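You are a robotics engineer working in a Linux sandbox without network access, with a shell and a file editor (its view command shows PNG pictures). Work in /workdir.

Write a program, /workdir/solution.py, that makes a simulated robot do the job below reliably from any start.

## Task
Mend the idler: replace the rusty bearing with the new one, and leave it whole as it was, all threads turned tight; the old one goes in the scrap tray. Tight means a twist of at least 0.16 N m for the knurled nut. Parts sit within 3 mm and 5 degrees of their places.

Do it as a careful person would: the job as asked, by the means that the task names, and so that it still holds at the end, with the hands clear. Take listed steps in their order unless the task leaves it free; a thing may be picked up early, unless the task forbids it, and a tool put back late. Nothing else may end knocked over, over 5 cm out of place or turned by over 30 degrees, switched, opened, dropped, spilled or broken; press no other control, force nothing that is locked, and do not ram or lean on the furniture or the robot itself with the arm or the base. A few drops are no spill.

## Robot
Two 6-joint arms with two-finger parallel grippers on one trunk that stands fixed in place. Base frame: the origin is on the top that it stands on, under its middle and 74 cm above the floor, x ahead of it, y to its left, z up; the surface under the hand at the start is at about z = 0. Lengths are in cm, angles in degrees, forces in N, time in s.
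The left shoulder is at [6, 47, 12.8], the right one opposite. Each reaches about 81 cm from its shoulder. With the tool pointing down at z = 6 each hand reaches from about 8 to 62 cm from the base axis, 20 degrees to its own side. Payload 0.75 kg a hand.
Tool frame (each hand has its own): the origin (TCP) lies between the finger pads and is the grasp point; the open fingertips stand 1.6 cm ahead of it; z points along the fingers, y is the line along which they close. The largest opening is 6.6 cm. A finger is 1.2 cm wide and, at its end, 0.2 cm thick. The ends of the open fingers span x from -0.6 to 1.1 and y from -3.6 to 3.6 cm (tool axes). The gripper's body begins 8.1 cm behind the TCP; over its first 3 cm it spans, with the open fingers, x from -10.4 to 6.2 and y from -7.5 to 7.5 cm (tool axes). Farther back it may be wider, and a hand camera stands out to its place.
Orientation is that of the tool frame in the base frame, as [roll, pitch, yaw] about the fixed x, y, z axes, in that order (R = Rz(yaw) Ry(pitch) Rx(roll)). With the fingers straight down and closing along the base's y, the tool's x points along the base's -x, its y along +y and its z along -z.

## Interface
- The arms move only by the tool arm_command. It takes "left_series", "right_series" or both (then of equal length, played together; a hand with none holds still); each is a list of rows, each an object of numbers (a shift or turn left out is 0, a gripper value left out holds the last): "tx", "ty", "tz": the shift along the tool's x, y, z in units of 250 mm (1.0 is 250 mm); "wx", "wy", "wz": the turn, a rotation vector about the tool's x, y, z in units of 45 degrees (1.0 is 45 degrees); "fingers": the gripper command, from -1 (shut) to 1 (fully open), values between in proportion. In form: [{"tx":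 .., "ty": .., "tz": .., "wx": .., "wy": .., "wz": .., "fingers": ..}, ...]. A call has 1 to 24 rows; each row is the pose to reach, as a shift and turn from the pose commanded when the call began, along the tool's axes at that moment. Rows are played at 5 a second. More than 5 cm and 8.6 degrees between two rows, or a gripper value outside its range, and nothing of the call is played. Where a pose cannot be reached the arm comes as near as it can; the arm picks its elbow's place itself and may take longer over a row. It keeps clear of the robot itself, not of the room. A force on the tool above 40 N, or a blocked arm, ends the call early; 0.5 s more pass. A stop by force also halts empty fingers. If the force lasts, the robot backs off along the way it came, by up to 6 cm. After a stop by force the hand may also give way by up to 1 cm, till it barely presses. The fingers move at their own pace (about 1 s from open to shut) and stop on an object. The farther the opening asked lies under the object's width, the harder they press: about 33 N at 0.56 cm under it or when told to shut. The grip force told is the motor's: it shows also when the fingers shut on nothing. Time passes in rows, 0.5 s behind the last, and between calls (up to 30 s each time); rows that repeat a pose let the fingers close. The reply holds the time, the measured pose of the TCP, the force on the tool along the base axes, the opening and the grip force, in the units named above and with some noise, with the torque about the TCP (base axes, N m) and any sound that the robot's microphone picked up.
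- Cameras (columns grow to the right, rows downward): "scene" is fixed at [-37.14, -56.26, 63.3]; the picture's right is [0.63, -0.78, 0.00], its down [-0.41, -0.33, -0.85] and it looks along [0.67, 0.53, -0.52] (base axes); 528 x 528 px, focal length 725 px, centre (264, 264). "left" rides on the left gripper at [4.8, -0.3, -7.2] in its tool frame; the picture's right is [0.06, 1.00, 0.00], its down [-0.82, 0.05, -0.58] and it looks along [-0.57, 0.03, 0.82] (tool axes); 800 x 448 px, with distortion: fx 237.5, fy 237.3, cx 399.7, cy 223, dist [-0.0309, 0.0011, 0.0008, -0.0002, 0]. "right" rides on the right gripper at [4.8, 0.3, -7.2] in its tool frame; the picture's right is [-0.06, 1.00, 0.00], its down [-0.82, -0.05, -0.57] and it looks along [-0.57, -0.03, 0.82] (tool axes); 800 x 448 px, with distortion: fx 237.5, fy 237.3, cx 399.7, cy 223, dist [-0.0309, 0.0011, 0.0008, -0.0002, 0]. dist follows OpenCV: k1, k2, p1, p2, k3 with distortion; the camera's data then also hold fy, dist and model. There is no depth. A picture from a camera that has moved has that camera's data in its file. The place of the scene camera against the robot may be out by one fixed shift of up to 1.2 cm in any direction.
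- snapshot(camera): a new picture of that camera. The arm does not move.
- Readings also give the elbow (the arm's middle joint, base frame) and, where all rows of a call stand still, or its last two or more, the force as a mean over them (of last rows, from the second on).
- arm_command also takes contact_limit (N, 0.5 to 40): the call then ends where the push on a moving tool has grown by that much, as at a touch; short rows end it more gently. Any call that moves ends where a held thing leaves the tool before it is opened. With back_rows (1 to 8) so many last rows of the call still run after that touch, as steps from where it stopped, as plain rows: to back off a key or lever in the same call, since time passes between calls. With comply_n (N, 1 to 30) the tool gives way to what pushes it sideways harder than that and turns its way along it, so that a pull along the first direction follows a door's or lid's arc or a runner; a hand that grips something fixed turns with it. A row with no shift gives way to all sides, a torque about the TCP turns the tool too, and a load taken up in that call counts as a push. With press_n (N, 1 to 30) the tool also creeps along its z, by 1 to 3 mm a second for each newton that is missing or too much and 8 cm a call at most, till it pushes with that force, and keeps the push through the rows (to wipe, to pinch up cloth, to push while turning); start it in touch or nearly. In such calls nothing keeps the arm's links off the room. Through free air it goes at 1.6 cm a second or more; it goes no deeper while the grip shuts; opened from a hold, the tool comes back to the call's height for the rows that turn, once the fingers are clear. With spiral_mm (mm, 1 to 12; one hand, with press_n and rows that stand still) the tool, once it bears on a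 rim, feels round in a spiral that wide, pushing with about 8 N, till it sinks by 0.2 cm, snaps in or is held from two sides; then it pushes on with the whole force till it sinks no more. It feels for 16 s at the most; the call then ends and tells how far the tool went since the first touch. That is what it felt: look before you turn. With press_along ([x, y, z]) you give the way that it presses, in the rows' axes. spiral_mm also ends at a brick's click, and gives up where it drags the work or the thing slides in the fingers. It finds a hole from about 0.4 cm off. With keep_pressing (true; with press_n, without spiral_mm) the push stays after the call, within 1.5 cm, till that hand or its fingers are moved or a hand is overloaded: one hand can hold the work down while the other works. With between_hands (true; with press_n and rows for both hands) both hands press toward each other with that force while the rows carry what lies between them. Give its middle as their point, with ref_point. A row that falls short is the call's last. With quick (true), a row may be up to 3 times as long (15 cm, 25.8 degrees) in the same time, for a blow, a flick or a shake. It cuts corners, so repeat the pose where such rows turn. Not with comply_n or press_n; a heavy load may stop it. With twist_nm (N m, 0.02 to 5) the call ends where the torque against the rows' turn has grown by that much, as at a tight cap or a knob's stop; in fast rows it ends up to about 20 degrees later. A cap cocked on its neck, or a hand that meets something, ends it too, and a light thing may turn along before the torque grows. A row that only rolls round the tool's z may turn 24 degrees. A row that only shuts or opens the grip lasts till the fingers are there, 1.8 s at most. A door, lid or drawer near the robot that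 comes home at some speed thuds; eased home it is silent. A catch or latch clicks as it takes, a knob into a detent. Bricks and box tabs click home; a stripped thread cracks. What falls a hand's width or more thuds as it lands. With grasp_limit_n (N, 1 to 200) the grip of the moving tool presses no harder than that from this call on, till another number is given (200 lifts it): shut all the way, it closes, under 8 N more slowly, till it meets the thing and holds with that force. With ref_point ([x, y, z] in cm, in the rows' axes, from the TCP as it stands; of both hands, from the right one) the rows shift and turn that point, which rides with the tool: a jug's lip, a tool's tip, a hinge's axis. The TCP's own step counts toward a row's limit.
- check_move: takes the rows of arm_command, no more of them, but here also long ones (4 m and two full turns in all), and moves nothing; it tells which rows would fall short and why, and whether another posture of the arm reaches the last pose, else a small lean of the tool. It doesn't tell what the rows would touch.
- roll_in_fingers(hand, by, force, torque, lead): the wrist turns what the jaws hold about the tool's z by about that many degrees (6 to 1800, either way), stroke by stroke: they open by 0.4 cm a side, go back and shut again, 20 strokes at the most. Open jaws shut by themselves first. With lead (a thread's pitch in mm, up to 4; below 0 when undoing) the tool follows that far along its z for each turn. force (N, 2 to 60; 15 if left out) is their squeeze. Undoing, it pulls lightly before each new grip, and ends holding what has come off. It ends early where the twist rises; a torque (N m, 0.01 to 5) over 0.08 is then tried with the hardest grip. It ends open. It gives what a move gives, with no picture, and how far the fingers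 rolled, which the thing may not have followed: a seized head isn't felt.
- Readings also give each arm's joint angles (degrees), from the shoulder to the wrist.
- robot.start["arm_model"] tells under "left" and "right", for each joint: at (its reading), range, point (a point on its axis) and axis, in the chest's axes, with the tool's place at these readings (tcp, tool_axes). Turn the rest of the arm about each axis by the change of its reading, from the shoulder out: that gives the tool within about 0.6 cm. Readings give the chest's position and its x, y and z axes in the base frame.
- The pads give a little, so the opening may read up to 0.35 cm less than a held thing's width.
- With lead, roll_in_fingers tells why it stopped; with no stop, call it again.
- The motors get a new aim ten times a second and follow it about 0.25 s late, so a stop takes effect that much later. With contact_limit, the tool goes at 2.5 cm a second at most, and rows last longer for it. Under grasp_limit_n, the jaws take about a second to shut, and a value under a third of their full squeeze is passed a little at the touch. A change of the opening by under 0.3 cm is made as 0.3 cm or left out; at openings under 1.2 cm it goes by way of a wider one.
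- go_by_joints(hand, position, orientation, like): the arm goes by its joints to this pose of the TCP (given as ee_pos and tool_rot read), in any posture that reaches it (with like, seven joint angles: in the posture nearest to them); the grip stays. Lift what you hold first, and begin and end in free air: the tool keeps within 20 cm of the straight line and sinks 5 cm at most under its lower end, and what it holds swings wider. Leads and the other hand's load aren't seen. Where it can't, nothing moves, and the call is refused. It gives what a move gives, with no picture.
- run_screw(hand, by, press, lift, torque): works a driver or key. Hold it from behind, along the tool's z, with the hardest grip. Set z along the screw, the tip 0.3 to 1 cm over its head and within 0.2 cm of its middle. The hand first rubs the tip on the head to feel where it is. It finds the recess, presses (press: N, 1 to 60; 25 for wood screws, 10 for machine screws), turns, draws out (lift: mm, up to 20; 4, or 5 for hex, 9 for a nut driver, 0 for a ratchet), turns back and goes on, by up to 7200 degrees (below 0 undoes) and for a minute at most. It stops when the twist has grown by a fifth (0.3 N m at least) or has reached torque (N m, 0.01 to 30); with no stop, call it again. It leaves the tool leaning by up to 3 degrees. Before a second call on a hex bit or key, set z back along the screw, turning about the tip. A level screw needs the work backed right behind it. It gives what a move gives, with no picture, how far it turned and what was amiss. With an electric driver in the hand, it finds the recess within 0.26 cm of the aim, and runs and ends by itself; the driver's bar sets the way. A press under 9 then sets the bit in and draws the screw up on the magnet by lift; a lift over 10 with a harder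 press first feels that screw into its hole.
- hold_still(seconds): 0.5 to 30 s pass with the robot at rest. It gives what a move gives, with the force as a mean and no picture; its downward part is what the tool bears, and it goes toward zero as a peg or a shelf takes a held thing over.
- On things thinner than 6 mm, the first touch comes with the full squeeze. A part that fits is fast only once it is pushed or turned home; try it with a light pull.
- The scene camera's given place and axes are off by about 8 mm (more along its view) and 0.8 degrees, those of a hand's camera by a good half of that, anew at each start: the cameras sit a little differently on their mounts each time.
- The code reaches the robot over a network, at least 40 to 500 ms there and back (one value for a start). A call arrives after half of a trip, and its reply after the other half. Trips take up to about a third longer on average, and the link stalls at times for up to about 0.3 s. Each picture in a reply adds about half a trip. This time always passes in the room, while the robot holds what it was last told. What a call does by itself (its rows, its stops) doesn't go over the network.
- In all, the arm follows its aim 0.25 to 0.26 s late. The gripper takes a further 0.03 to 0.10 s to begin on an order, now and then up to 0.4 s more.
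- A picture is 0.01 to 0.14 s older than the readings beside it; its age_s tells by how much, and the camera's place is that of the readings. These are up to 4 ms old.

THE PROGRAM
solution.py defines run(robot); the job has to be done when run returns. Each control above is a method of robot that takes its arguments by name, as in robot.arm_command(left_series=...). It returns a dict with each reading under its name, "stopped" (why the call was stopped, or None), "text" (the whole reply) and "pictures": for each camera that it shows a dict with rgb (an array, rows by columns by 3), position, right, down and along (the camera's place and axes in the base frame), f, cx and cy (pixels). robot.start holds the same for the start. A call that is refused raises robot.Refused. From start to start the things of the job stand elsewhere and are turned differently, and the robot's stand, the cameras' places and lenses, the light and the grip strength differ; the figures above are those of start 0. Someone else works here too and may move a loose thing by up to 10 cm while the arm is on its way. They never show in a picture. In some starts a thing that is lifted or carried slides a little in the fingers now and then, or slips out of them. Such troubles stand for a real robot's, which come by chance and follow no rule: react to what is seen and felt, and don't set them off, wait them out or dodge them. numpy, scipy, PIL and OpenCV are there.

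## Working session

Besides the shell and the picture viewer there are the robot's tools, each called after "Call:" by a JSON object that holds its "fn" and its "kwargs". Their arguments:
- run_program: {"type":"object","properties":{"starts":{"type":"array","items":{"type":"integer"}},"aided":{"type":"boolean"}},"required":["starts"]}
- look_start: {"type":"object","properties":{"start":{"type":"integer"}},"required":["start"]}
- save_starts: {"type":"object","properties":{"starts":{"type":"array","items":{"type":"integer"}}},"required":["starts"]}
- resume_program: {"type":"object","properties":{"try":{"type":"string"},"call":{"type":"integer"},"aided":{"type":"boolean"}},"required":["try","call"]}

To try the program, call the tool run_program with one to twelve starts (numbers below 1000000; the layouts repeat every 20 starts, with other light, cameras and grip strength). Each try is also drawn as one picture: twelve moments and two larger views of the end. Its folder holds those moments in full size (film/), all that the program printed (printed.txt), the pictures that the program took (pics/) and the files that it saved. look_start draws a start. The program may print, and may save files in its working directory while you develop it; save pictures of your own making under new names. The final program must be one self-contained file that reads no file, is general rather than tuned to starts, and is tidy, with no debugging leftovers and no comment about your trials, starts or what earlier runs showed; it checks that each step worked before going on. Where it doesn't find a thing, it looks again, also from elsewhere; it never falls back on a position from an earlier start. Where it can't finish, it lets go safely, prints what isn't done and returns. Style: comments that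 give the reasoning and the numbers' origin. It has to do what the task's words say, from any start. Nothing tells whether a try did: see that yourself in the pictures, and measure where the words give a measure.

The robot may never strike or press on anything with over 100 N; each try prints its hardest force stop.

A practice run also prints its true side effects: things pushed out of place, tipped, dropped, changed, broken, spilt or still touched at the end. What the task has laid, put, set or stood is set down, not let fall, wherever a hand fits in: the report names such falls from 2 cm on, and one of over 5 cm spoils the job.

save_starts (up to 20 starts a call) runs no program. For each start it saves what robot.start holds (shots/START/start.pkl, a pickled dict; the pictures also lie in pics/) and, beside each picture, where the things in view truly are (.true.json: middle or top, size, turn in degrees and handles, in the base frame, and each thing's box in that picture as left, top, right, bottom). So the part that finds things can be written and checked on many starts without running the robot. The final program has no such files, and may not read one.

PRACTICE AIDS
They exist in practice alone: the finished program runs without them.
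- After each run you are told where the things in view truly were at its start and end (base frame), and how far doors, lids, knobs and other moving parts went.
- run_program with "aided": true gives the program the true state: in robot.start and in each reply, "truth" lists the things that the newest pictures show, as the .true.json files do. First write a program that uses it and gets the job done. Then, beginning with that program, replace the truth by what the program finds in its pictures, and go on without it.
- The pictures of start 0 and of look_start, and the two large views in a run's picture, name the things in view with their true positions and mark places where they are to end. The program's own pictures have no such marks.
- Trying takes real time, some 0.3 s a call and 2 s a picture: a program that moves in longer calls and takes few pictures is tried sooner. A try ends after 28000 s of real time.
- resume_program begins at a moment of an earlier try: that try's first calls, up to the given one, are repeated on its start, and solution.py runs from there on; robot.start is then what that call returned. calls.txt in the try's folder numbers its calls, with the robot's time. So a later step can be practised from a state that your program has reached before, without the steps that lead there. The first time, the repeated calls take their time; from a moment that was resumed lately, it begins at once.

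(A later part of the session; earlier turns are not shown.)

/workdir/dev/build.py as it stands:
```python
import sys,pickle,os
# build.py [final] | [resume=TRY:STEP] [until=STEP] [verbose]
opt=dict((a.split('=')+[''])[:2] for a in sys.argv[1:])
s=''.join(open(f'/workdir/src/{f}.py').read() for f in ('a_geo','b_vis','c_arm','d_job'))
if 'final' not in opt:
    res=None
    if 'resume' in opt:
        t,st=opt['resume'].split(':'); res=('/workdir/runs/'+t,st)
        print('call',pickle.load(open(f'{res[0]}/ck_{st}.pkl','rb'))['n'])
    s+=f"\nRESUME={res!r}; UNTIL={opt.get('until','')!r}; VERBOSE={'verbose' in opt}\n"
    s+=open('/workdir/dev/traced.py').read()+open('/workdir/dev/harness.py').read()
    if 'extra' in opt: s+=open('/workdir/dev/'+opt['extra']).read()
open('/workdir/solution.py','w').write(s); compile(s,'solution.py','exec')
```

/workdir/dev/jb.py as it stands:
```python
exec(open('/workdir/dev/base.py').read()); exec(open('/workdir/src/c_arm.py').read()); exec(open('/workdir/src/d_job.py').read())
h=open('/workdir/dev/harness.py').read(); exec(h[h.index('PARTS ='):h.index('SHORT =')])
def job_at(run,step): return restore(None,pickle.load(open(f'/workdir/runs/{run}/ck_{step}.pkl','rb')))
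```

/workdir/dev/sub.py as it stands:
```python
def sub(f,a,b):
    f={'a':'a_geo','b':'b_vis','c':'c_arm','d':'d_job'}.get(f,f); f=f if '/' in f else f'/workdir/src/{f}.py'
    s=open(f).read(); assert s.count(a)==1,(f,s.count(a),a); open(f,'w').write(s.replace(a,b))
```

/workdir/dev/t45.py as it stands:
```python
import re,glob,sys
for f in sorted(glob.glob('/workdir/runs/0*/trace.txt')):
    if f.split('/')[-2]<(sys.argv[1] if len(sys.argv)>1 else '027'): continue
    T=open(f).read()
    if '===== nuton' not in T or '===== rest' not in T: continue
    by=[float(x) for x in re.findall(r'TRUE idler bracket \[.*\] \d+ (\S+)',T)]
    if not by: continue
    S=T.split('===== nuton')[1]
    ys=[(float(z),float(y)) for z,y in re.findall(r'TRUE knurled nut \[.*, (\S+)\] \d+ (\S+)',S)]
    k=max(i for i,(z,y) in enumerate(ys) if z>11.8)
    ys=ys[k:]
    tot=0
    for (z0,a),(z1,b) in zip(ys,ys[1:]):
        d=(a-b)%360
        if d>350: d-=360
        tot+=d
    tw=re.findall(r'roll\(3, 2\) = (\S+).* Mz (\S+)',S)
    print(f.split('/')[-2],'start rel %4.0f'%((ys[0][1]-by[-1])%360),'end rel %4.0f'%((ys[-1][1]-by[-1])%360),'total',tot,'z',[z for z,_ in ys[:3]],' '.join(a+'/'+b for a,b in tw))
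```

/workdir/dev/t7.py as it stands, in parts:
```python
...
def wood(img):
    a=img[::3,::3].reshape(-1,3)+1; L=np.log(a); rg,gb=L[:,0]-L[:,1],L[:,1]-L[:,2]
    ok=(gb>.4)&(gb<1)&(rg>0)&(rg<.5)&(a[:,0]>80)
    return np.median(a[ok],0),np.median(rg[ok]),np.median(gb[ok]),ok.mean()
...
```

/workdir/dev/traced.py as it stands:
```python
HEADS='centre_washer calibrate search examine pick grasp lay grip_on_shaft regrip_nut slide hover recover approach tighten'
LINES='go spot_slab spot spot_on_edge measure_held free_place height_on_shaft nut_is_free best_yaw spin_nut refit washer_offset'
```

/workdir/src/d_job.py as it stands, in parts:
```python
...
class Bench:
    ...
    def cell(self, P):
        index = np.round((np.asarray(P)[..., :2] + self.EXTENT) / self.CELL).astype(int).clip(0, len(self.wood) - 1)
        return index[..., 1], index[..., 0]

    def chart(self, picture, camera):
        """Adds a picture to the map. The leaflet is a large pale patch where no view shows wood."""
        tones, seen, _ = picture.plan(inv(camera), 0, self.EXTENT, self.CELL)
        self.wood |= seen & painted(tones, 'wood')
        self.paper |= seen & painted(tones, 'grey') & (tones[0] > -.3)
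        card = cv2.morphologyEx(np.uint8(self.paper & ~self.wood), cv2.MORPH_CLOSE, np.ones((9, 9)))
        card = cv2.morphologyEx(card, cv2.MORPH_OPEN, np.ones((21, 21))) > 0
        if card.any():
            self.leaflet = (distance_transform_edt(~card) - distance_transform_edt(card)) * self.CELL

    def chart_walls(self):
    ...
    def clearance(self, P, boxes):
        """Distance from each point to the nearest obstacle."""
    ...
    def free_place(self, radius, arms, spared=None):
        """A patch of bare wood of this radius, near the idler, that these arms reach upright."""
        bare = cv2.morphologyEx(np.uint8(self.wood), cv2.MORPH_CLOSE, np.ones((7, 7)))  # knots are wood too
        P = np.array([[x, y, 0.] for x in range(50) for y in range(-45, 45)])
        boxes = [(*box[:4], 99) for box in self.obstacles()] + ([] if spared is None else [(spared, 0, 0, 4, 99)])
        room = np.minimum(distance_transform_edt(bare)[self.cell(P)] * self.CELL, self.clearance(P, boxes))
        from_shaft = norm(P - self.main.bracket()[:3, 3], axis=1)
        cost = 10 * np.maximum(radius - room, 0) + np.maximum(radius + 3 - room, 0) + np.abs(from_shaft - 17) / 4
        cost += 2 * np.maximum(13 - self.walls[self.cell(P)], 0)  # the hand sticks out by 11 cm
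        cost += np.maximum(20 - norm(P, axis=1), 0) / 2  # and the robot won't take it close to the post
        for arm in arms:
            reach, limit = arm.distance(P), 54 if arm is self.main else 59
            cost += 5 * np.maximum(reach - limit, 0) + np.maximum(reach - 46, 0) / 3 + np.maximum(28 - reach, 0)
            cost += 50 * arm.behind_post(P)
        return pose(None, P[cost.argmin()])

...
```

```bash
cd /workdir && cat src/c_arm.py
```

```text
# ------------------------------------------------------------------- one arm

class Arm:
    """One arm, steered by where its fingertips truly are.

    A Kalman filter on sightings of the bracket estimates `errors`: 0-5 the joints'
    zero offsets, 6-8 the camera's turn on its mount, 9 the hand's length, 10-15 the
    shift and turn that remain in the present posture, 16-18 the bracket's shift and
    yaw. The joints trail their commands by gravity and friction; `lag` leads them
    by as much, so it has to know the `way` that each joint last turned.
    """
    POSTURE = np.array([.1, .1, .1, .15, .15, .15])
    SPRING = np.radians([43, 265, 227, 10, 37, 10])  # N m for a degree between command and reading
    REACH = 59.7  # shoulder to wrist; nearer to 60.6, where the elbow is straight, fine moves go astray

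    def __init__(self, robot, side):
        self.robot, self.side = robot, side
        self.home = pose(pointing_down(180), [35, .8 * SHOULDER[side][1], 28])  # over everything, out of the other's way
        self.part = self.held = None  # what the jaws hold, and its pose in the hand
        self.first_opening = self.first_held = None  # as they were when the jaws shut
        self.lost = None  # a part that has slipped out and is yet to be traced
        self.anchor = self.sighted_at = None
        self.load = 0.
        self.lean_back = 17  # keeps the elbow over the arm's foot; a wall may stand right behind that
        self.way = np.array([0, 1, 1, 0, 0, 0.])
        self.take(robot.start)
        self.resync()
        self.mount = inv(read_pose(robot.start, side)) @ Picture(robot.start['pictures'][side]).told
        self.errors = np.zeros(19)
        self.errors[9] = .15
        self.doubt = np.diag(np.r_[1, .5, .5, 2.2, 2.2, 2.2, .35, .35, .1, .15, self.POSTURE, 0, 0, 0] ** 2)

    # Where things are

    def tool(self, errors=None):
        e = self.errors if errors is None else errors
        M = forward(self.side, self.q + e[:6]) @ pose(None, TIP + [0, 0, e[9]])
        return pose(twist(e[10:16])[:3, :3] @ M[:3, :3], M[:3, 3] + e[10:13])

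    def lens(self, errors=None):
        e = self.errors if errors is None else errors
        return twist(np.r_[0, 0, 0, e[6:9]]) @ pose(None, -TIP) @ self.mount

    def camera(self, errors=None):
        return self.tool(errors) @ self.lens(errors)

    def held_height(self):
        return (self.tool() @ self.held)[2, 3]

    def bracket(self, errors=None):
        e = self.errors if errors is None else errors
        return self.anchor @ pose(rz(e[18]), [e[16], e[17], 0])

    def expect_bracket(self, M):
        """Starts afresh from a rough pose of the bracket."""
        self.anchor = M
        self.errors[16:] = self.doubt[16:] = self.doubt[:, 16:] = 0
        self.doubt[16:, 16:] = np.diag([2., 2, 6]) ** 2

    def on_shaft(self, z):
        return pose(None, self.bracket()[:3, 3] + [0, 0, z])

    def joints_for(self, M):
        e = self.errors
        M = pose(twist(e[10:16])[:3, :3].T @ M[:3, :3], M[:3, 3] - e[10:13])
        return backward(self.side, M @ pose(None, -TIP - [0, 0, e[9]])) - e[:6]

    def heading(self, place):
        """The yaw at which the wrist is in the middle of its roll."""
        return azimuth(SHOULDER[self.side][:2] - place[:2])

    def distance(self, place):
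        return norm(SHOULDER[self.side][:2] - place[..., :2], axis=-1)

    def behind_post(self, place):
        """The post stands 47 cm from the shoulder: an arm stretched that far has to stay ahead of it."""
        return (self.distance(place) > 36) & (place[..., 0] < 6)

    def reaches(self, M, spare=0.):
        _, shoulder, elbow = self.joints_for(M)[:3]
        stretch = (UPPER_ARM + FOREARM) * np.cos(np.radians(elbow - KINK) / 2)
        return shoulder > -self.lean_back and elbow > KINK and stretch < self.REACH - spare

    def leaned_in(self, M, spare=0.):
        """M, turned about the fingertips as far as it takes to reach it."""
        axis = rz(self.heading(M[:3, 3])) @ [0, 1 if self.distance(M[:3, 3]) > 35 else -1, 0]
        for tilt in np.arange(0, 46, .25):
            leaned = pose(twist(np.r_[0, 0, 0, tilt * axis])[:3, :3] @ M[:3, :3], M[:3, 3])
            if self.reaches(leaned, spare):
                return leaned
        raise Trouble(f'the {self.side} arm cannot reach {np.round(M[:3, 3])}')

    # Seeing

    def snap(self):
        picture = Picture(self.robot.snapshot(camera=self.side)['pictures'][self.side])
        picture.blank_fingers(self.mount, self.opening)
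        return picture

    def sight(self, picture, cylinders, moved=.03, start=None):
        """Updates `errors` from the bracket's plate, which may have slid by about
        `moved` since it was last seen. Tells whether the plate was found."""
        if self.sighted_at is not None:
            # What was learnt about one posture fades over some 25 cm of travel.
            keep = np.exp(-.03 - norm(gap(self.sighted_at, self.tool()) * [1, 1, 1, .2, .2, .2]) / 25)
            fade = np.r_[np.ones(10), np.full(6, keep), np.ones(3)]
            self.errors, self.doubt = self.errors * fade, self.doubt * np.outer(fade, fade)
            self.doubt[10:16, 10:16] += np.diag(self.POSTURE ** 2) * (1 - keep ** 2)
        self.sighted_at = self.tool()
        doubt = self.doubt + np.diag(np.r_[np.zeros(16), moved, moved, 8 * moved] ** 2)

        def expected(errors):
            return inv(self.camera(errors)) @ self.bracket(errors)

        guess = expected(self.errors)
        J = np.array([gap(guess, expected(self.errors + e * 1e-3)) / 1e-3 for e in np.eye(19)]).T
        S = J @ doubt @ J.T
        start, spans = (guess, (6, 3, 2)) if start is None else (start, (10, 6, 3, 2))
        M, information, found = fit_plate(picture, start, guess, inv(S), spans, cylinders)
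        if found:
            gain = doubt @ J.T @ inv(S)
            for _ in range(3):
                self.errors = self.errors + gain @ gap(expected(self.errors), M)
            self.doubt = doubt - gain @ (S - inv(inv(S) + information)) @ gain.T
        return found

    # Commands

    def take(self, reply):
        self.q = backward(self.side, read_pose(reply, self.side))
        self.opening, self.stopped = reply[self.side + '_opening'], reply.get('stopped')
        self.twist = reply[self.side + '_wrist_torque'][2]

    def check_grip(self):
        """The jaws close in when a part slips out. After the pulley they may stop on its washer, 0.25 narrower."""
        if self.part and self.opening < self.first_opening - (.15 if self.part is STACK else .5):
            self.lost, self.part, self.load = self.part, None, 0.
            if self.lost is STACK and self.opening > WASHER.width - .3:
                self.part, self.first_opening = WASHER, self.opening
                self.held = self.first_held = self.held @ pose(None, [0, 0, WASHER.seat - STACK.seat])
            raise Trouble(f'the {self.lost.name} slipped out of the {self.side} hand')

    def give(self, q):
        """Degrees by which the joints give way to 1 N pulling the hand down."""
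        return np.degrees(jacobian(self.side, q)[2]) / 100 / self.SPRING

    def lag(self, q, way):
        """Command minus reading, measured in slow moves of each joint both ways."""
        back = np.array([-.16, -1.4 - 1.6 * np.sin(np.radians(q[1] + KINK)), -.85, -.17, -.25, -.22])
        forth = np.array([.16, -.12, .08, .17, .25, .22])
        return (back + forth) / 2 + way * (forth - back) / 2 + self.load * self.give(q)

    def resync(self):
        self.command = self.q + self.lag(self.q, self.way)

    def call(self, rows, **options):
        try:
            self.take(self.robot.arm_command(**{self.side + '_series': rows}, **options))
        except self.robot.Refused as refusal:
            raise Trouble(f'a move was refused ({refusal})') from refusal
        if self.stopped:
            self.way[:3] = 0
            self.resync()
            if 'blocked' in self.stopped and self.q[1] < -9:
                self.lean_back = min(self.lean_back, -self.q[1] - 4)
        self.check_grip()

    def send(self, commands, quick=False):
        """Plays joint commands, with rows put between where a step would be refused."""
        path, last = [], self.command
        for q in commands:
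            step = gap(forward(self.side, last), forward(self.side, q))
            count = int(max(norm(step[:3]) / 4.5, norm(step[3:]) / (24 if quick else 8))) + 1
            path += list(np.linspace(last, q, count + 1)[1:])
            last = q
        for first in range(0, len(path), 24):
            origin = forward(self.side, self.command)
            steps = [gap(origin, forward(self.side, q)) / [25, 25, 25, 45, 45, 45] for q in path[first:first + 24]]
            self.command = path[first:first + 24][-1]
            self.call([dict(zip(('tx', 'ty', 'tz', 'wx', 'wy', 'wz'), step.tolist())) for step in steps], quick=quick)
            if self.stopped:
                return
        if np.abs(self.command - self.q).max() > 8:
            self.resync()

    def play(self, poses, free=True):
        """Takes the fingertips through these poses, leaning the hand where it must. In free
        air, a miss at the end means that the command is not where it was thought to be."""
        commands, last, command, run = [], self.q, self.command, np.zeros(6)
        for M in poses:
            q = self.joints_for(self.leaned_in(M))
            q[5] = np.clip(last[5] + wrap(q[5] - last[5]), -ROLL_LIMIT, ROLL_LIMIT)
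            moves = np.abs(q - last) > .02
            way = np.where(moves, np.sign(q - last), self.way)
            run = np.where(way == self.way, run, 0) + np.abs(q - last) * moves
            self.way, last = way, np.where(moves, q, last)
            command = np.where(moves, q + self.lag(q, way), command)
            command[2] = max(command[2], KINK + 6)
            commands.append(command)
        self.send(commands + [command])
        if free and not self.stopped:
            miss = self.q + self.lag(self.q, self.way) - self.command
            self.command = np.clip(self.command + miss * (run > .3) * np.where(np.abs(miss) > .5, .8, .3),
                                   self.q + self.lag(self.q, -1) - .5, self.q + self.lag(self.q, 1) + .5)

    def line(self, A, B, step):
        """Poses from A to B, easing in and out. The roll goes the way round that
        stays within the wrist's range."""
        rolls = [self.joints_for(M)[5] for M in (A, B)]
        A, B = A @ pose(rz(-rolls[0])), B @ pose(rz(-rolls[1]))
        d = gap(A, B)
        count = int(max(norm(d[:3]) / step, (norm(d[3:]) + abs(rolls[1] - rolls[0])) / 7)) + 1
        shares = np.arange(1, count + 1) / count
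        if count > 2:
            shares = np.r_[.4 / count, shares[:-1], 1 - .45 / count, 1 - .15 / count, 1]
        return [A @ twist(d * k) @ pose(rz(rolls[0] + k * (rolls[1] - rolls[0]))) for k in shares]

    def move(self, goal, step=1., free=True):
        self.play(self.line(self.tool(), goal, step), free)

    def rise(self, dz, step=1.):
        self.move(raised(self.tool(), dz), step)

    def settle(self, goal, level=.05, upright=.12):
        """Nudges the fingertips to within `level` sideways and `upright` in height."""
        goal = self.leaned_in(goal)
        for _ in range(9):
            miss = gap(self.tool(), goal)
            if norm(miss[:2]) < level and abs(miss[2]) < upright and norm(miss[3:5]) < 15 * level:
                return
            self.nudge(goal, upright)

    def nudge(self, goal, upright):
        """Each joint that is stirred adds scatter, more so if it has to turn back,
        so the set of joints with the least expected miss is chosen."""
        weight = np.array([1, 1, .06 / upright, .08, .08, .03])
        J, now = jacobian(self.side, self.q) * weight[:, None], self.tool()
        miss = np.r_[goal[:3, 3] - now[:3, 3], rotvec(goal @ inv(now))] * weight
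        options = []
        for choice in range(1, 64):
            used, d = (choice >> np.arange(6) & 1) > 0, np.zeros(6)
            d[used] = np.linalg.solve(J[:, used].T @ J[:, used] + 3e-4 * np.eye(used.sum()), J[:, used].T @ miss)
            scatter = np.where(np.sign(d) == self.way, 1, 1.5) * [.06, .09, .1, .07, .12, .1] * used
            options.append((norm(J @ d - miss) ** 2 + norm(J * scatter) ** 2, choice, d))
        d = min(options)[2]
        way = np.where(d != 0, np.sign(d), self.way)
        change = .85 * d + .9 * (self.lag(self.q, way) - self.lag(self.q, self.way))
        self.way = way
        # A degree beyond the friction is some 15 N, should the hand be against something.
        least, most = self.q + d + self.lag(self.q, -1) - 1, self.q + d + self.lag(self.q, 1) + 1
        self.send([np.clip(self.command + k * change, least, most) for k in (.7, 1, 1)])

    def lower(self, goal):
        """Goes down to the goal in steps. Tells whether something bore the hand first."""
        z = self.tool()[2, 3]
        while z > goal[2, 3] + .01:
            z = max(z - .15, goal[2, 3])
            self.play([at_height(goal, z)], free=False)
            if self.stopped or self.tool()[2, 3] > z + .22:
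                return True
        return False

    def press(self, newtons, drop=0.):
        """Goes down by `drop` and bears on what is there, or below 0 pulls up. The elbow does it, as
        the forearm is about level at the nut. The shoulder is left to its friction, so it can't creep."""
        q = self.q.copy()
        q[[2, 4]] += np.linalg.pinv(jacobian(self.side, q)[:3, [2, 4]]) @ [0, 0, -drop]
        self.way = np.array([0, 0, np.sign(newtons), 0, -np.sign(drop), 0])
        self.send([q + self.lag(q, self.way) - newtons * self.give(q)] * 2)

    def roll(self, by, step=20., **options):
        """Turns the last joint alone, clockwise from above, and tells how far it went."""
        before = self.q[5]
        by = np.clip(before + by, -ROLL_LIMIT, ROLL_LIMIT) - before
        count = min(int(abs(by) / step) + 1, 23)
        self.command = self.command + [0, 0, 0, 0, 0, by]
        self.way[5] = np.sign(by)
        self.call([dict(wz=float(by * min(k / count, 1) / 45)) for k in range(1, count + 2)], **options)
        return self.q[5] - before

    def jaws(self, width, **options):
        """At full stretch the joints' friction alone can read as 40 N, which halts the jaws."""
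        for _ in range(4):
            self.call([dict(fingers=float(np.clip(width / 3.3 - 1, -1, 1)))] * 3, **options)
            if not self.stopped:
                return
        raise Trouble(f'the {self.side} jaws do not move')

    def grip(self, part, M, newtons):
        """Shuts on a part at M, and tells whether the jaws stopped at its width."""
        self.jaws(0, grasp_limit_n=newtons)
        if abs(self.opening - part.width) > .19:
            return False
        # The jaws centre the part and square it along their y.
        D = inv(self.tool()) @ M
        self.held = pose(np.diag([1., -1, -1]) @ ry(azimuth([-D[2, 2], D[0, 2]])), D[:3, 3] * [1, 0, 1])
        self.part, self.first_opening, self.first_held = part, self.opening, self.held
        return True

    def release(self, width):
        self.part = None
        self.jaws(width)
        self.load = 0.

    def let_go(self, width):
        """Takes the push off the hand first, so that it doesn't jump as the jaws open."""
        self.load = 0.
        self.way[1:3] = 0
        self.send([self.q + self.lag(self.q, self.way)] * 2)
        self.release(width)
```

```bash
cd /workdir && cat dev/t54.py; cat dev/rep.sh; cat dev/t56.py
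```

```text
exec(open('/workdir/dev/jb.py').read())
import re
seen=set()
for d in sorted(glob.glob('/workdir/runs/04[1-3]_*')):
    r=d.split('/')[-1]; lay=int(r.split('start')[1])%20
    if lay in seen: continue
    seen.add(lay)
    J=job_at(r,'nutoff'); a=J.main
    K=job_at(r,'scrap')
    h=J.free_place(5,J.arms)[:2,3]
    n=J.parking_place(NUT,a); J.lying[NUT]=n
    s=J.parking_place(STACK,a)
    cl=lambda M:round(J.clearance(raised(M,12)[None,:3,3],[])[0],1)
    print(lay,a.side,a.bracket()[:2,3],'hand',h,'nut',n[:2,3],cl(n),K.lying[NUT][:2,3].round(),'stack',s[:2,3],cl(s),K.lying[STACK][:2,3].round(),'new',J.lying[NEW][:2,3].round(),cl(J.lying[NEW]))
#!/bin/bash
cd /workdir; python3 dev/t45.py $1 | sed -E 's/start rel.*total/total/; s/z \[.*\]//' | cut -c1-150; grep -c "sighted False" runs/$1*/trace.txt | grep -v ":0"; grep -E "STOPPED|SOUND|DETOUR|HIGHWAY|centre_washer\(|grasp = False|grip.*= False|examine = None|height_on_shaft.*= None|measure_held.*= False" runs/$1*/trace.txt | grep -v "torque grew" | sed -E "s/ +/ /g; s/runs.$1_start//; s/.trace.txt//; s/; the commanded pose is now the measured one//; s/\(the readings are from after the stop\)//" | cut -c1-150
exec(open('/workdir/dev/base.py').read())
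for d in sorted(sum([glob.glob(f'/workdir/runs/{b}*') for b in sys.argv[1:]],[])):
    r=d.split('/')[-1]
    try: L=load(r)['pics']
    except: continue
    last={}
    for l in L:
        for name in 'leaflet','scrap tray','spares board':
            t=tru(l,name)
            if t:
                v=np.r_[t['centre'],t['yaw']]
                if name in last and (norm(v[:3]-last[name][1][:3])>.25): print(r,name,last[name][0],l['n'],last[name][1],v,l['side'],l['tool'][:3,3],l['fn'])
                last[name]=l['n'],v
```

```bash
cd /workdir && python3 dev/t54.py | sort -n; cat dev/jb.py
```

```text
0 right [23.2  -7.66] hand [18.  5.] nut [ 10. -18.] 17.9 [  7. -13.] stack [ 32. -18.] 12.0 [ 13. -20.] new [33. 20.] 12.8
1 left [20.68  4.91] hand [37.  3.] nut [26. 21.] 28.0 [21. 22.] stack [11. 19.] 19.3 [ 7. 15.] new [40. 29.] 17.6
2 right [19.54 -6.35] hand [12.  6.] nut [  8. -19.] 17.8 [  7. -18.] stack [ 42. -28.] 11.3 [ 42. -28.] new [28. 33.] 16.3
3 left [22.13  8.23] hand [16. -6.] nut [ 9. 19.] 18.3 [25. 25.] stack [32. 22.] 18.1 [35. 18.] new [32. 46.] 25.8
4 left [21.42  4.53] hand [34.  1.] nut [33. 17.] 20.0 [36. 13.] stack [ 9. 18.] 17.4 [23. 23.] new [38. 40.] 19.9
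5 left [42.03  4.49] hand [25.  4.] nut [38. 21.] 20.0 [32. 18.] stack [26. 19.] 28.7 [20. 18.] new [40. 35.] 23.2
6 left [23.62  1.4 ] hand [12. 11.] nut [27. 18.] 17.5 [27. 18.] stack [18. 22.] 26.0 [17. 21.] new [35. 38.] 21.5
7 left [ 5.87 20.43] hand [20.  3.] nut [22. 15.] 20.0 [21. 13.] stack [22. 24.] 20.0 [21. 23.] new [26. 32.] 17.9
8 left [24.36 17.87] hand [20.  1.] nut [ 7. 19.] 17.4 [ 8. 12.] stack [32.  5.] 13.5 [31.  2.] new [33. 41.] 14.6
9 left [27.13 16.98] hand [20.  1.] nut [10. 18.] 17.9 [10. 17.] stack [43. 44.] 10.5 [43. 44.] new [26. 35.] 18.2
10 left [27.71  3.32] hand [14.  2.] nut [31. 20.] 17.5 [21. 19.] stack [15. 17.] 20.3 [33. 21.] new [25. 38.] 23.2
11 left [23.7   6.35] hand [13. -6.] nut [35. 19.] 14.5 [37. 17.] stack [ 8. 19.] 17.0 [ 7. 16.] new [36. 38.] 14.0
12 left [29.03  8.25] hand [19. -5.] nut [15. 18.] 21.0 [15. 18.] stack [ 3. 19.] 16.1 [ 3. 17.] new [29. 29.] 17.0
13 left [14.17  0.38] hand [27.  6.] nut [21. 16.] 24.2 [10. 17.] stack [ 9. 18.] 17.4 [22. 20.] new [37. 40.] 15.0
14 left [12.34 18.07] hand [20.  2.] nut [30. 21.] 7.4 [30. 21.] stack [40. 28.] 13.3 [40. 27.] new [26. 28.] 15.4
15 left [14.18  2.87] hand [25.  5.] nut [22. 18.] 14.5 [ 9. 19.] stack [ 2. 19.] 15.8 [24. 18.] new [21. 29.] 16.8
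16 right [15.17 -5.21] hand [32.  0.] nut [ 31. -12.] 12.5 [  5. -19.] stack [  3. -19.] 16.1 [ 31. -12.] new [25. 35.] 22.9
17 left [16.14  8.4 ] hand [26. -3.] nut [33. 11.] 15.0 [33. 10.] stack [ 3. 19.] 15.4 [ 2. 18.] new [29. 28.] 19.5
18 right [24.51 -0.66] hand [13.  6.] nut [ 17. -16.] 21.1 [ 17. -16.] stack [  5. -19.] 16.6 [  5. -16.] new [25. 44.] 22.3
19 left [33.24 11.48] hand [20.  1.] nut [18. 19.] 23.8 [19. 21.] stack [26. 23.] 24.0 [ 9. 14.] new [34. 40.] 18.1
exec(open('/workdir/dev/base.py').read()); exec(open('/workdir/src/c_arm.py').read()); exec(open('/workdir/src/d_job.py').read())
h=open('/workdir/dev/harness.py').read(); exec(h[h.index('PARTS ='):h.index('SHORT =')])
def job_at(run,step): return restore(None,pickle.load(open(f'/workdir/runs/{run}/ck_{step}.pkl','rb')))
```

```bash
cd /workdir && python3 - <<'E'
exec(open('/workdir/dev/sub.py').read())
sub('d',"""        cost += 2 * np.maximum(13 - self.walls[self.cell(P)], 0)  # the hand sticks out by 11 cm
""","""        cost += 2 * np.maximum(13 - self.clearance(P + [0, 0, 12], []), 0)  # up there the hand sticks out by 11 cm
""")
sub('d',"""            self.leaflet = (distance_transform_edt(~card) - distance_transform_edt(card)) * self.CELL
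""","""            self.leaflet = (distance_transform_edt(~card) - distance_transform_edt(card)) * self.CELL - 1
""")
sub('d','''The leaflet is a large pale patch where no view shows wood."""''','''The leaflet is a large pale patch where no view
        shows wood. As the views differ a little, it comes out about 1 cm too small."""''')
E
python3 dev/t54.py | sort -n; ls runs | grep -E "start(14|114|134|154|174)$"
```

```text
0 right [23.2  -7.66] hand [18.  5.] nut [ 10. -18.] 17.9 [  7. -13.] stack [ 31. -18.] 13.0 [ 13. -20.] new [33. 20.] 12.8
1 left [20.68  4.91] hand [37.  3.] nut [26. 21.] 28.0 [21. 22.] stack [11. 19.] 19.3 [ 7. 15.] new [40. 29.] 17.6
2 right [19.54 -6.35] hand [13.  6.] nut [  8. -19.] 17.8 [  7. -18.] stack [ 42. -30.] 13.2 [ 42. -28.] new [28. 33.] 16.3
3 left [22.13  8.23] hand [16. -6.] nut [ 9. 19.] 18.3 [25. 25.] stack [32. 22.] 18.1 [35. 18.] new [32. 46.] 25.8
4 left [21.42  4.53] hand [34.  1.] nut [33. 17.] 20.0 [36. 13.] stack [ 9. 18.] 17.4 [23. 23.] new [38. 40.] 19.9
5 left [42.03  4.49] hand [25.  4.] nut [38. 21.] 20.0 [32. 18.] stack [26. 19.] 28.7 [20. 18.] new [40. 35.] 23.2
6 left [23.62  1.4 ] hand [12. 11.] nut [27. 18.] 17.5 [27. 18.] stack [18. 22.] 26.0 [17. 21.] new [35. 38.] 21.5
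7 left [ 5.87 20.43] hand [20.  3.] nut [22. 15.] 20.0 [21. 13.] stack [22. 24.] 20.0 [21. 23.] new [26. 32.] 17.9
8 left [24.36 17.87] hand [20.  1.] nut [ 7. 19.] 17.4 [ 8. 12.] stack [32.  5.] 13.5 [31.  2.] new [33. 41.] 14.6
9 left [27.13 16.98] hand [20.  1.] nut [10. 18.] 17.9 [10. 17.] stack [ 0. 20.] 15.7 [43. 44.] new [26. 35.] 18.2
10 left [27.71  3.32] hand [16. 11.] nut [31. 20.] 17.5 [21. 19.] stack [21. 23.] 27.5 [33. 21.] new [25. 38.] 23.2
11 left [23.7   6.35] hand [14. -6.] nut [35. 19.] 14.5 [37. 17.] stack [ 8. 19.] 17.0 [ 7. 16.] new [36. 38.] 14.0
12 left [29.03  8.25] hand [19. -5.] nut [15. 18.] 21.0 [15. 18.] stack [ 3. 19.] 16.1 [ 3. 17.] new [29. 29.] 17.0
13 left [14.17  0.38] hand [27.  6.] nut [21. 16.] 24.2 [10. 17.] stack [ 9. 18.] 17.4 [22. 20.] new [37. 40.] 15.0
14 left [12.34 18.07] hand [19.  2.] nut [ 0. 20.] 16.6 [30. 21.] stack [40. 28.] 13.3 [40. 27.] new [26. 28.] 15.4
15 left [14.18  2.87] hand [25.  5.] nut [22. 18.] 14.5 [ 9. 19.] stack [ 2. 19.] 15.8 [24. 18.] new [21. 29.] 16.8
16 right [15.17 -5.21] hand [31.  1.] nut [  6. -19.] 17.0 [  5. -19.] stack [ 30. -12.] 13.5 [ 31. -12.] new [25. 35.] 22.9
17 left [16.14  8.4 ] hand [26. -3.] nut [33. 11.] 15.0 [33. 10.] stack [ 3. 19.] 15.4 [ 2. 18.] new [29. 28.] 19.5
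18 right [24.51 -0.66] hand [ 11. -11.] nut [ 18. -20.] 24.5 [ 17. -16.] stack [  1. -20.] 14.2 [  5. -16.] new [25. 44.] 22.3
19 left [33.24 11.48] hand [20.  1.] nut [18. 19.] 23.8 [19. 21.] stack [26. 23.] 24.0 [ 9. 14.] new [34. 40.] 18.1
016_start14
025_start14
027_start14
030_start114
031_start114
038_start134
042_start154
045_start174
046_start154
046_start174
047_start154
047_start174
```

```bash
cd /workdir && cp -r src tmp/src_048 && python3 dev/build.py
```

```text
(no output)
```

Call:
{"fn": "run_program", "kwargs": {"starts": [194,225,178,189,190,182,196,191,180,195,192,197], "aided": true}}

```text
start 194: the program ran to its end; ended at 915 s after 490 calls; force stops 0; side effects: none; picture: runs/048_start194/film.png
truly, at the start (base frame, cm): idler bracket middle [12.7, 17.8, 5.5], turned -93.0 degrees; new bearing middle [26.8, 27.8, 1.5], turned 9.0 degrees; step pulley middle [12.7, 17.8, 6.4], turned -93.0 degrees; end washer middle [12.7, 17.8, 9.9], turned -93.0 degrees; knurled nut middle [12.7, 17.8, 10.9], turned -93.0 degrees; scrap top [16.7, -29.8, 0.4], turned -92.0 degrees; spares board middle [26.6, 35.3, 0.8], turned -117.0 degrees; scrap tray middle [16.7, -29.8, 1.3], turned -92.0 degrees
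truly, at the end (base frame, cm): idler bracket middle [12.8, 17.9, 5.5], turned -91.0 degrees; step pulley middle [12.8, 17.9, 6.4], turned -98.0 degrees; end washer middle [12.8, 17.9, 9.9], turned -95.0 degrees; knurled nut middle [12.8, 17.9, 10.9], turned -57.0 degrees; rusty bearing middle [16.7, -29.6, 1.0], turned -138.0 degrees; scrap top [16.7, -29.8, 0.4], turned -92.0 degrees; spares board middle [26.6, 35.3, 0.8], turned -117.0 degrees; scrap tray middle [16.7, -29.8, 1.3], turned -92.0 degrees; pulley leaflet middle [37.4, -5.7, 13.3], turned -93.0 degrees
survey@0 nutoff@32 stackoff@129 scrap@168 newon@255 stackon@322 nuton@388 rest@489 DONE 490 915.3 left wall 2026 cpu 10

start 225: the program ran to its end; ended at 1078 s after 599 calls; force stops 1, the hardest at 40 N; side effects: none; picture: runs/048_start225/film.png
truly, at the start (base frame, cm): idler bracket middle [41.0, 4.7, 5.5], turned -57.0 degrees; new bearing middle [38.3, 35.3, 1.5], turned -165.0 degrees; step pulley middle [41.0, 4.7, 6.4], turned -57.0 degrees; flanged bush middle [41.0, 4.7, 8.4], turned -57.0 degrees; end washer middle [41.0, 4.7, 9.9], turned -57.0 degrees; knurled nut middle [41.0, 4.7, 10.9], turned -57.0 degrees; scrap top [42.2, -27.1, 0.4], turned -122.0 degrees; scrap tray middle [42.2, -27.1, 1.3], turned -122.0 degrees; spares board middle [38.6, 37.6, 0.8], turned -123.0 degrees; pulley leaflet middle [62.3, 1.2, 13.3], turned -87.0 degrees
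truly, at the end (base frame, cm): idler bracket middle [41.0, 4.7, 5.5], turned -57.0 degrees; step pulley middle [41.0, 4.7, 6.4], turned -56.0 degrees; flanged bush middle [41.0, 4.7, 8.4], turned -57.0 degrees; end washer middle [41.0, 4.6, 9.9], turned -57.0 degrees; knurled nut middle [41.0, 4.7, 10.9], turned -108.0 degrees; rusty bearing middle [42.2, -27.1, 1.0], turned -171.0 degrees; scrap top [42.2, -27.1, 0.4], turned -122.0 degrees; spares board middle [38.6, 37.6, 0.8], turned -123.0 degrees; scrap tray middle [42.2, -27.1, 1.3], turned -122.0 degrees
survey@0 nutoff@33 stackoff@179 scrap@233 newon@333 stackon@401 nuton@471 rest@597 DONE 599 1077.8 left wall 2411 cpu 11

start 178: the program ran to its end; ended at 1439 s after 754 calls; force stops 0; side effects: none; picture: runs/048_start178/film.png
truly, at the start (base frame, cm): idler bracket middle [24.7, -1.2, 5.5], turned -115.0 degrees; new bearing middle [25.1, 44.0, 1.3], turned 8.0 degrees; step pulley middle [24.7, -1.2, 6.4], turned -115.0 degrees; flanged bush middle [24.7, -1.2, 8.4], turned -115.0 degrees; end washer middle [24.7, -1.2, 9.9], turned -115.0 degrees; knurled nut middle [24.7, -1.2, 10.9], turned -115.0 degrees; scrap top [31.1, -24.5, 0.4], turned -75.0 degrees; pulley leaflet middle [49.3, 0.0, 13.3], turned -86.0 degrees; scrap tray middle [31.1, -24.5, 1.3], turned -75.0 degrees; spares board middle [28.6, 37.5, 0.8], turned -69.0 degrees
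truly, at the end (base frame, cm): idler bracket middle [24.7, -1.2, 5.5], turned -115.0 degrees; new bearing middle [24.6, -1.2, 3.4], turned -109.0 degrees; step pulley middle [24.7, -1.2, 6.4], turned -117.0 degrees; end washer middle [24.6, -1.2, 9.9], turned -116.0 degrees; knurled nut middle [24.7, -1.2, 10.9], turned -94.0 degrees; rusty bearing middle [31.1, -24.1, 1.0], turned -153.0 degrees; scrap top [31.1, -24.5, 0.4], turned -75.0 degrees; spares board middle [28.6, 37.5, 0.8], turned -69.0 degrees; scrap tray middle [31.1, -24.5, 1.3], turned -75.0 degrees; pulley leaflet middle [49.3, 0.0, 13.3], turned -86.0 degrees
survey@0 [53: the new bearing was not found] [109: the new bearing was not found] [165: the new bearing was not found] [220: the new bearing was not found] nutoff@260 stackoff@367 scrap@415 newon@473 stackon@590 nuton@650 rest@752 DONE 754 1438.9 right wall 2852 cpu 23

start 189: the program ran to its end; ended at 1055 s after 555 calls; force stops 0; side effects: none; picture: runs/048_start189/film.png
truly, at the start (base frame, cm): idler bracket middle [27.1, 15.8, 5.5], turned -76.0 degrees; new bearing middle [26.1, 34.3, 1.1], turned 41.0 degrees; step pulley middle [27.1, 15.8, 6.4], turned -76.0 degrees; flanged bush middle [27.1, 15.8, 8.4], turned -76.0 degrees; end washer middle [27.1, 15.8, 9.9], turned -76.0 degrees; knurled nut middle [27.1, 15.8, 10.9], turned -76.0 degrees; scrap top [25.8, -20.1, 0.4], turned -112.0 degrees; pulley leaflet middle [47.0, 11.0, 13.3], turned -93.0 degrees; spares board middle [28.0, 42.4, 0.8], turned -87.0 degrees; scrap tray middle [25.8, -20.1, 1.3], turned -112.0 degrees
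truly, at the end (base frame, cm): idler bracket middle [27.1, 15.8, 5.5], turned -76.0 degrees; step pulley middle [27.1, 15.8, 6.4], turned -81.0 degrees; flanged bush middle [27.1, 15.8, 8.4], turned -81.0 degrees; end washer middle [27.1, 15.8, 9.9], turned -79.0 degrees; knurled nut middle [27.1, 15.8, 10.9], turned -104.0 degrees; rusty bearing middle [25.8, -20.1, 1.0], turned 170.0 degrees; scrap top [25.8, -20.1, 0.4], turned -112.0 degrees; spares board middle [28.0, 42.4, 0.8], turned -87.0 degrees; pulley leaflet middle [47.0, 11.0, 13.3], turned -93.0 degrees; scrap tray middle [25.8, -20.1, 1.3], turned -112.0 degrees
survey@0 nutoff@33 stackoff@142 scrap@196 newon@285 stackon@385 nuton@448 rest@554 DONE 555 1054.7 left wall 2267 cpu 11

start 190: the program ran to its end; ended at 947 s after 550 calls; force stops 0; side effects: none; picture: runs/048_start190/film.png
truly, at the start (base frame, cm): idler bracket middle [26.4, 3.2, 5.5], turned -101.0 degrees; new bearing middle [24.0, 37.5, 1.2], turned 123.0 degrees; step pulley middle [26.4, 3.2, 6.4], turned -101.0 degrees; flanged bush middle [26.4, 3.2, 8.4], turned -101.0 degrees; end washer middle [26.4, 3.2, 9.9], turned -101.0 degrees; knurled nut middle [26.4, 3.2, 10.9], turned -101.0 degrees; scrap top [39.4, -20.9, 0.4], turned -62.0 degrees; pulley leaflet middle [52.5, 16.0, 13.3], turned -83.0 degrees; scrap tray middle [39.4, -20.9, 1.3], turned -62.0 degrees; spares board middle [28.1, 42.1, 0.8], turned -64.0 degrees
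truly, at the end (base frame, cm): idler bracket middle [26.4, 3.3, 5.5], turned -99.0 degrees; step pulley middle [26.4, 3.2, 6.4], turned -105.0 degrees; end washer middle [26.5, 3.2, 9.9], turned -104.0 degrees; knurled nut middle [26.4, 3.3, 10.9], turned -43.0 degrees; rusty bearing middle [39.4, -20.9, 1.0], turned -70.0 degrees; scrap top [39.5, -20.9, 0.4], turned -62.0 degrees; spares board middle [28.1, 42.1, 0.8], turned -64.0 degrees; scrap tray middle [39.5, -20.9, 1.3], turned -62.0 degrees; pulley leaflet middle [52.5, 16.0, 13.3], turned -83.0 degrees
survey@0 nutoff@32 stackoff@136 scrap@192 newon@276 stackon@380 nuton@447 rest@549 DONE 550 946.9 left wall 2148 cpu 11

start 182: the program ran to its end; ended at 916 s after 537 calls; force stops 0; side effects: none; picture: runs/048_start182/film.png
truly, at the start (base frame, cm): idler bracket middle [19.1, -6.1, 5.5], turned -112.0 degrees; new bearing middle [27.9, 32.7, 1.5], turned 116.0 degrees; step pulley middle [19.1, -6.1, 6.4], turned -112.0 degrees; end washer middle [19.1, -6.1, 9.9], turned -112.0 degrees; knurled nut middle [19.1, -6.1, 10.9], turned -112.0 degrees; scrap top [23.8, -25.4, 0.4], turned -63.0 degrees; spares board middle [27.3, 38.4, 0.8], turned -67.0 degrees; scrap tray middle [23.8, -25.4, 1.3], turned -63.0 degrees
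truly, at the end (base frame, cm): idler bracket middle [19.1, -6.1, 5.5], turned -112.0 degrees; new bearing middle [19.1, -6.2, 3.4], turned 38.0 degrees; step pulley middle [19.1, -6.1, 6.4], turned -112.0 degrees; flanged bush middle [19.1, -6.1, 8.4], turned -112.0 degrees; end washer middle [19.1, -6.1, 9.9], turned -112.0 degrees; knurled nut middle [19.1, -6.1, 10.9], turned -87.0 degrees; rusty bearing middle [24.0, -25.2, 1.0], turned -147.0 degrees; scrap top [23.8, -25.4, 0.4], turned -63.0 degrees; spares board middle [27.3, 38.4, 0.8], turned -67.0 degrees; scrap tray middle [23.8, -25.4, 1.3], turned -63.0 degrees; pulley leaflet middle [45.4, 4.1, 13.3], turned -94.0 degrees
survey@0 nutoff@32 stackoff@138 scrap@197 newon@255 stackon@375 nuton@429 rest@535 DONE 537 915.8 right wall 2074 cpu 11

start 196: the program ran to its end; ended at 1163 s after 551 calls; force stops 0; side effects: none; picture: runs/048_start196/film.png
truly, at the start (base frame, cm): idler bracket middle [15.0, -5.7, 5.5], turned -137.0 degrees; new bearing middle [25.0, 35.5, 1.0], turned -164.0 degrees; step pulley middle [15.0, -5.7, 6.4], turned -137.0 degrees; flanged bush middle [15.0, -5.7, 8.4], turned -137.0 degrees; end washer middle [15.0, -5.7, 9.9], turned -137.0 degrees; knurled nut middle [15.0, -5.7, 10.9], turned -137.0 degrees; scrap top [25.7, -26.3, 0.4], turned -91.0 degrees; spares board middle [33.4, 32.3, 0.8], turned -66.0 degrees; scrap tray middle [25.7, -26.3, 1.3], turned -91.0 degrees; pulley leaflet middle [48.4, -12.4, 13.3], turned -92.0 degrees
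truly, at the end (base frame, cm): idler bracket middle [14.7, -5.7, 5.5], turned -135.0 degrees; new bearing middle [14.7, -5.7, 3.4], turned 154.0 degrees; step pulley middle [14.8, -5.7, 6.4], turned -142.0 degrees; flanged bush middle [14.8, -5.7, 8.4], turned -142.0 degrees; end washer middle [14.7, -5.7, 9.9], turned -142.0 degrees; knurled nut middle [14.7, -5.7, 10.9], turned -90.0 degrees; rusty bearing middle [25.9, -26.3, 1.0], turned 146.0 degrees; scrap top [25.7, -26.3, 0.4], turned -91.0 degrees; spares board middle [33.4, 32.3, 0.8], turned -66.0 degrees; scrap tray middle [25.7, -26.3, 1.3], turned -91.0 degrees; pulley leaflet middle [48.4, -12.4, 13.3], turned -92.0 degrees
survey@0 nutoff@32 stackoff@134 scrap@187 newon@247 stackon@367 nuton@443 rest@549 DONE 551 1163.1 right wall 2561 cpu 11

start 191: the program ran to its end; ended at 431 s after 234 calls; force stops 0; side effects: none; picture: runs/048_start191/film.png
truly, at the start (base frame, cm): idler bracket middle [23.7, 5.9, 5.5], turned -80.0 degrees; new bearing middle [36.2, 37.6, 1.5], turned 79.0 degrees; step pulley middle [23.7, 5.9, 6.4], turned -80.0 degrees; flanged bush middle [23.7, 5.9, 8.4], turned -80.0 degrees; end washer middle [23.7, 5.9, 9.9], turned -80.0 degrees; knurled nut middle [23.7, 5.9, 10.9], turned -80.0 degrees; scrap top [37.9, -28.4, 0.4], turned -99.0 degrees; pulley leaflet middle [54.4, 17.0, 13.3], turned -89.0 degrees; scrap tray middle [37.9, -28.4, 1.3], turned -99.0 degrees; spares board middle [33.9, 34.7, 0.8], turned -88.0 degrees
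truly, at the end (base frame, cm): idler bracket middle [23.7, 5.9, 5.5], turned -76.0 degrees; new bearing middle [36.2, 37.6, 1.5], turned 79.0 degrees; step pulley middle [23.7, 5.9, 6.4], turned -76.0 degrees; end washer middle [23.7, 5.9, 9.9], turned -76.0 degrees; knurled nut middle [40.5, -21.6, 1.3], turned 127.0 degrees; scrap top [37.9, -28.5, 0.4], turned -99.0 degrees; scrap tray middle [37.9, -28.5, 1.3], turned -99.0 degrees; spares board middle [33.9, 34.7, 0.8], turned -88.0 degrees
survey@0 nutoff@32 [125: the nut slipped out of the left hand] [164: the nut was not found] [189: the left arm did not get to [-5. -6.  6.]] [212: the nut was not found] [234: the nut was not found] FAILED 234 Trouble('the nut was not found')

start 180: the program ran to its end; ended at 1014 s after 553 calls; force stops 0; side effects: none; picture: runs/048_start180/film.png
truly, at the start (base frame, cm): idler bracket middle [22.5, -7.5, 5.5], turned -139.0 degrees; new bearing middle [33.2, 19.4, 1.1], turned -25.0 degrees; step pulley middle [22.5, -7.5, 6.4], turned -139.0 degrees; flanged bush middle [22.5, -7.5, 8.4], turned -139.0 degrees; end washer middle [22.5, -7.5, 9.9], turned -139.0 degrees; knurled nut middle [22.5, -7.5, 10.9], turned -139.0 degrees; scrap top [28.3, -32.3, 0.4], turned -126.0 degrees; scrap tray middle [28.3, -32.3, 1.3], turned -126.0 degrees; spares board middle [28.1, 24.3, 0.8], turned -98.0 degrees; pulley leaflet middle [48.4, -5.3, 13.3], turned -92.0 degrees
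truly, at the end (base frame, cm): idler bracket middle [22.4, -7.5, 5.5], turned -138.0 degrees; new bearing middle [22.4, -7.5, 3.4], turned 106.0 degrees; step pulley middle [22.4, -7.5, 6.4], turned -140.0 degrees; flanged bush middle [22.4, -7.5, 8.4], turned -140.0 degrees; end washer middle [22.4, -7.5, 9.9], turned -139.0 degrees; knurled nut middle [22.4, -7.5, 10.9], turned -96.0 degrees; rusty bearing middle [28.6, -32.1, 1.0], turned 118.0 degrees; scrap top [28.3, -32.2, 0.4], turned -126.0 degrees; scrap tray middle [28.3, -32.2, 1.3], turned -126.0 degrees; spares board middle [28.1, 24.3, 0.8], turned -98.0 degrees; pulley leaflet middle [48.4, -5.3, 13.3], turned -92.0 degrees
survey@0 nutoff@34 stackoff@145 scrap@189 newon@247 [307: the new bearing slipped out of the right hand] stackon@392 nuton@452 rest@551 DONE 553 1013.7 right wall 2252 cpu 12

start 195: the program ran to its end; ended at 1067 s after 503 calls; force stops 0; side effects: none; picture: runs/048_start195/film.png
truly, at the start (base frame, cm): idler bracket middle [14.6, 2.6, 5.5], turned -87.0 degrees; new bearing middle [21.3, 28.9, 1.5], turned -85.0 degrees; step pulley middle [14.6, 2.6, 6.4], turned -87.0 degrees; flanged bush middle [14.6, 2.6, 8.4], turned -87.0 degrees; end washer middle [14.6, 2.6, 9.9], turned -87.0 degrees; knurled nut middle [14.6, 2.6, 10.9], turned -87.0 degrees; scrap top [22.7, -19.7, 0.4], turned -85.0 degrees; pulley leaflet middle [39.7, 12.6, 13.3], turned -94.0 degrees; scrap tray middle [22.7, -19.7, 1.3], turned -85.0 degrees; spares board middle [21.5, 35.7, 0.8], turned -128.0 degrees
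truly, at the end (base frame, cm): idler bracket middle [14.6, 2.6, 5.5], turned -87.0 degrees; step pulley middle [14.6, 2.6, 6.4], turned -89.0 degrees; flanged bush middle [14.6, 2.6, 8.4], turned -89.0 degrees; end washer middle [14.6, 2.6, 9.9], turned -88.0 degrees; knurled nut middle [14.6, 2.6, 10.9], turned -83.0 degrees; rusty bearing middle [23.0, -19.5, 1.0], turned -126.0 degrees; scrap top [22.7, -19.7, 0.4], turned -85.0 degrees; spares board middle [21.5, 35.7, 0.8], turned -128.0 degrees; pulley leaflet middle [39.7, 12.6, 13.3], turned -94.0 degrees; scrap tray middle [22.7, -19.7, 1.3], turned -85.0 degrees
survey@0 nutoff@32 stackoff@131 scrap@185 newon@270 stackon@336 nuton@402 rest@501 DONE 503 1066.7 left wall 2322 cpu 10

start 192: the program ran to its end; ended at 884 s after 505 calls; force stops 0; side effects: none; picture: runs/048_start192/film.png
truly, at the start (base frame, cm): idler bracket middle [26.5, 7.8, 5.5], turned -112.0 degrees; new bearing middle [27.2, 28.1, 1.5], turned -140.0 degrees; step pulley middle [26.5, 7.8, 6.4], turned -112.0 degrees; flanged bush middle [26.5, 7.8, 8.4], turned -112.0 degrees; end washer middle [26.5, 7.8, 9.9], turned -112.0 degrees; knurled nut middle [26.5, 7.8, 10.9], turned -112.0 degrees; scrap top [33.7, -26.7, 0.4], turned -75.0 degrees; pulley leaflet middle [50.0, 8.9, 13.3], turned -83.0 degrees; spares board middle [26.8, 31.6, 0.8], turned -95.0 degrees; scrap tray middle [33.7, -26.7, 1.3], turned -75.0 degrees
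truly, at the end (base frame, cm): idler bracket middle [26.1, 7.7, 5.5], turned -117.0 degrees; step pulley middle [26.1, 7.7, 6.4], turned -122.0 degrees; flanged bush middle [26.1, 7.7, 8.4], turned -122.0 degrees; end washer middle [26.0, 7.7, 9.9], turned -120.0 degrees; knurled nut middle [26.1, 7.7, 10.9], turned -100.0 degrees; rusty bearing middle [33.8, -26.7, 1.0], turned 177.0 degrees; scrap top [33.7, -26.6, 0.4], turned -75.0 degrees; spares board middle [26.8, 31.6, 0.8], turned -95.0 degrees; scrap tray middle [33.7, -26.6, 1.3], turned -75.0 degrees; pulley leaflet middle [50.0, 8.9, 13.3], turned -83.0 degrees
survey@0 nutoff@32 stackoff@130 scrap@181 newon@266 stackon@334 nuton@393 rest@504 DONE 505 884.3 left wall 1993 cpu 10

start 197: the program ran to its end; ended at 1146 s after 581 calls; force stops 0; side effects: none; picture: runs/048_start197/film.png
truly, at the start (base frame, cm): idler bracket middle [16.6, 8.7, 5.5], turned -113.0 degrees; new bearing middle [29.5, 28.7, 1.1], turned 31.0 degrees; step pulley middle [16.6, 8.7, 6.4], turned -113.0 degrees; end washer middle [16.6, 8.7, 9.9], turned -113.0 degrees; knurled nut middle [16.6, 8.7, 10.9], turned -113.0 degrees; scrap top [38.2, -28.5, 0.4], turned -85.0 degrees; pulley leaflet middle [52.5, 10.6, 13.3], turned -91.0 degrees; spares board middle [35.2, 31.1, 0.8], turned -86.0 degrees; scrap tray middle [38.2, -28.5, 1.3], turned -85.0 degrees
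truly, at the end (base frame, cm): idler bracket middle [17.4, 9.2, 5.5], turned -106.0 degrees; step pulley middle [17.4, 9.2, 6.4], turned -110.0 degrees; end washer middle [17.4, 9.2, 9.9], turned -108.0 degrees; knurled nut middle [17.4, 9.2, 10.9], turned -125.0 degrees; rusty bearing middle [38.4, -28.4, 1.0], turned -159.0 degrees; scrap top [38.2, -28.5, 0.4], turned -85.0 degrees; spares board middle [35.2, 31.1, 0.8], turned -86.0 degrees; scrap tray middle [38.2, -28.5, 1.3], turned -85.0 degrees; pulley leaflet middle [52.5, 10.6, 13.3], turned -91.0 degrees
survey@0 nutoff@32 stackoff@148 scrap@197 newon@293 stackon@404 nuton@467 rest@579 DONE 581 1145.3 left wall 2472 cpu 12
```

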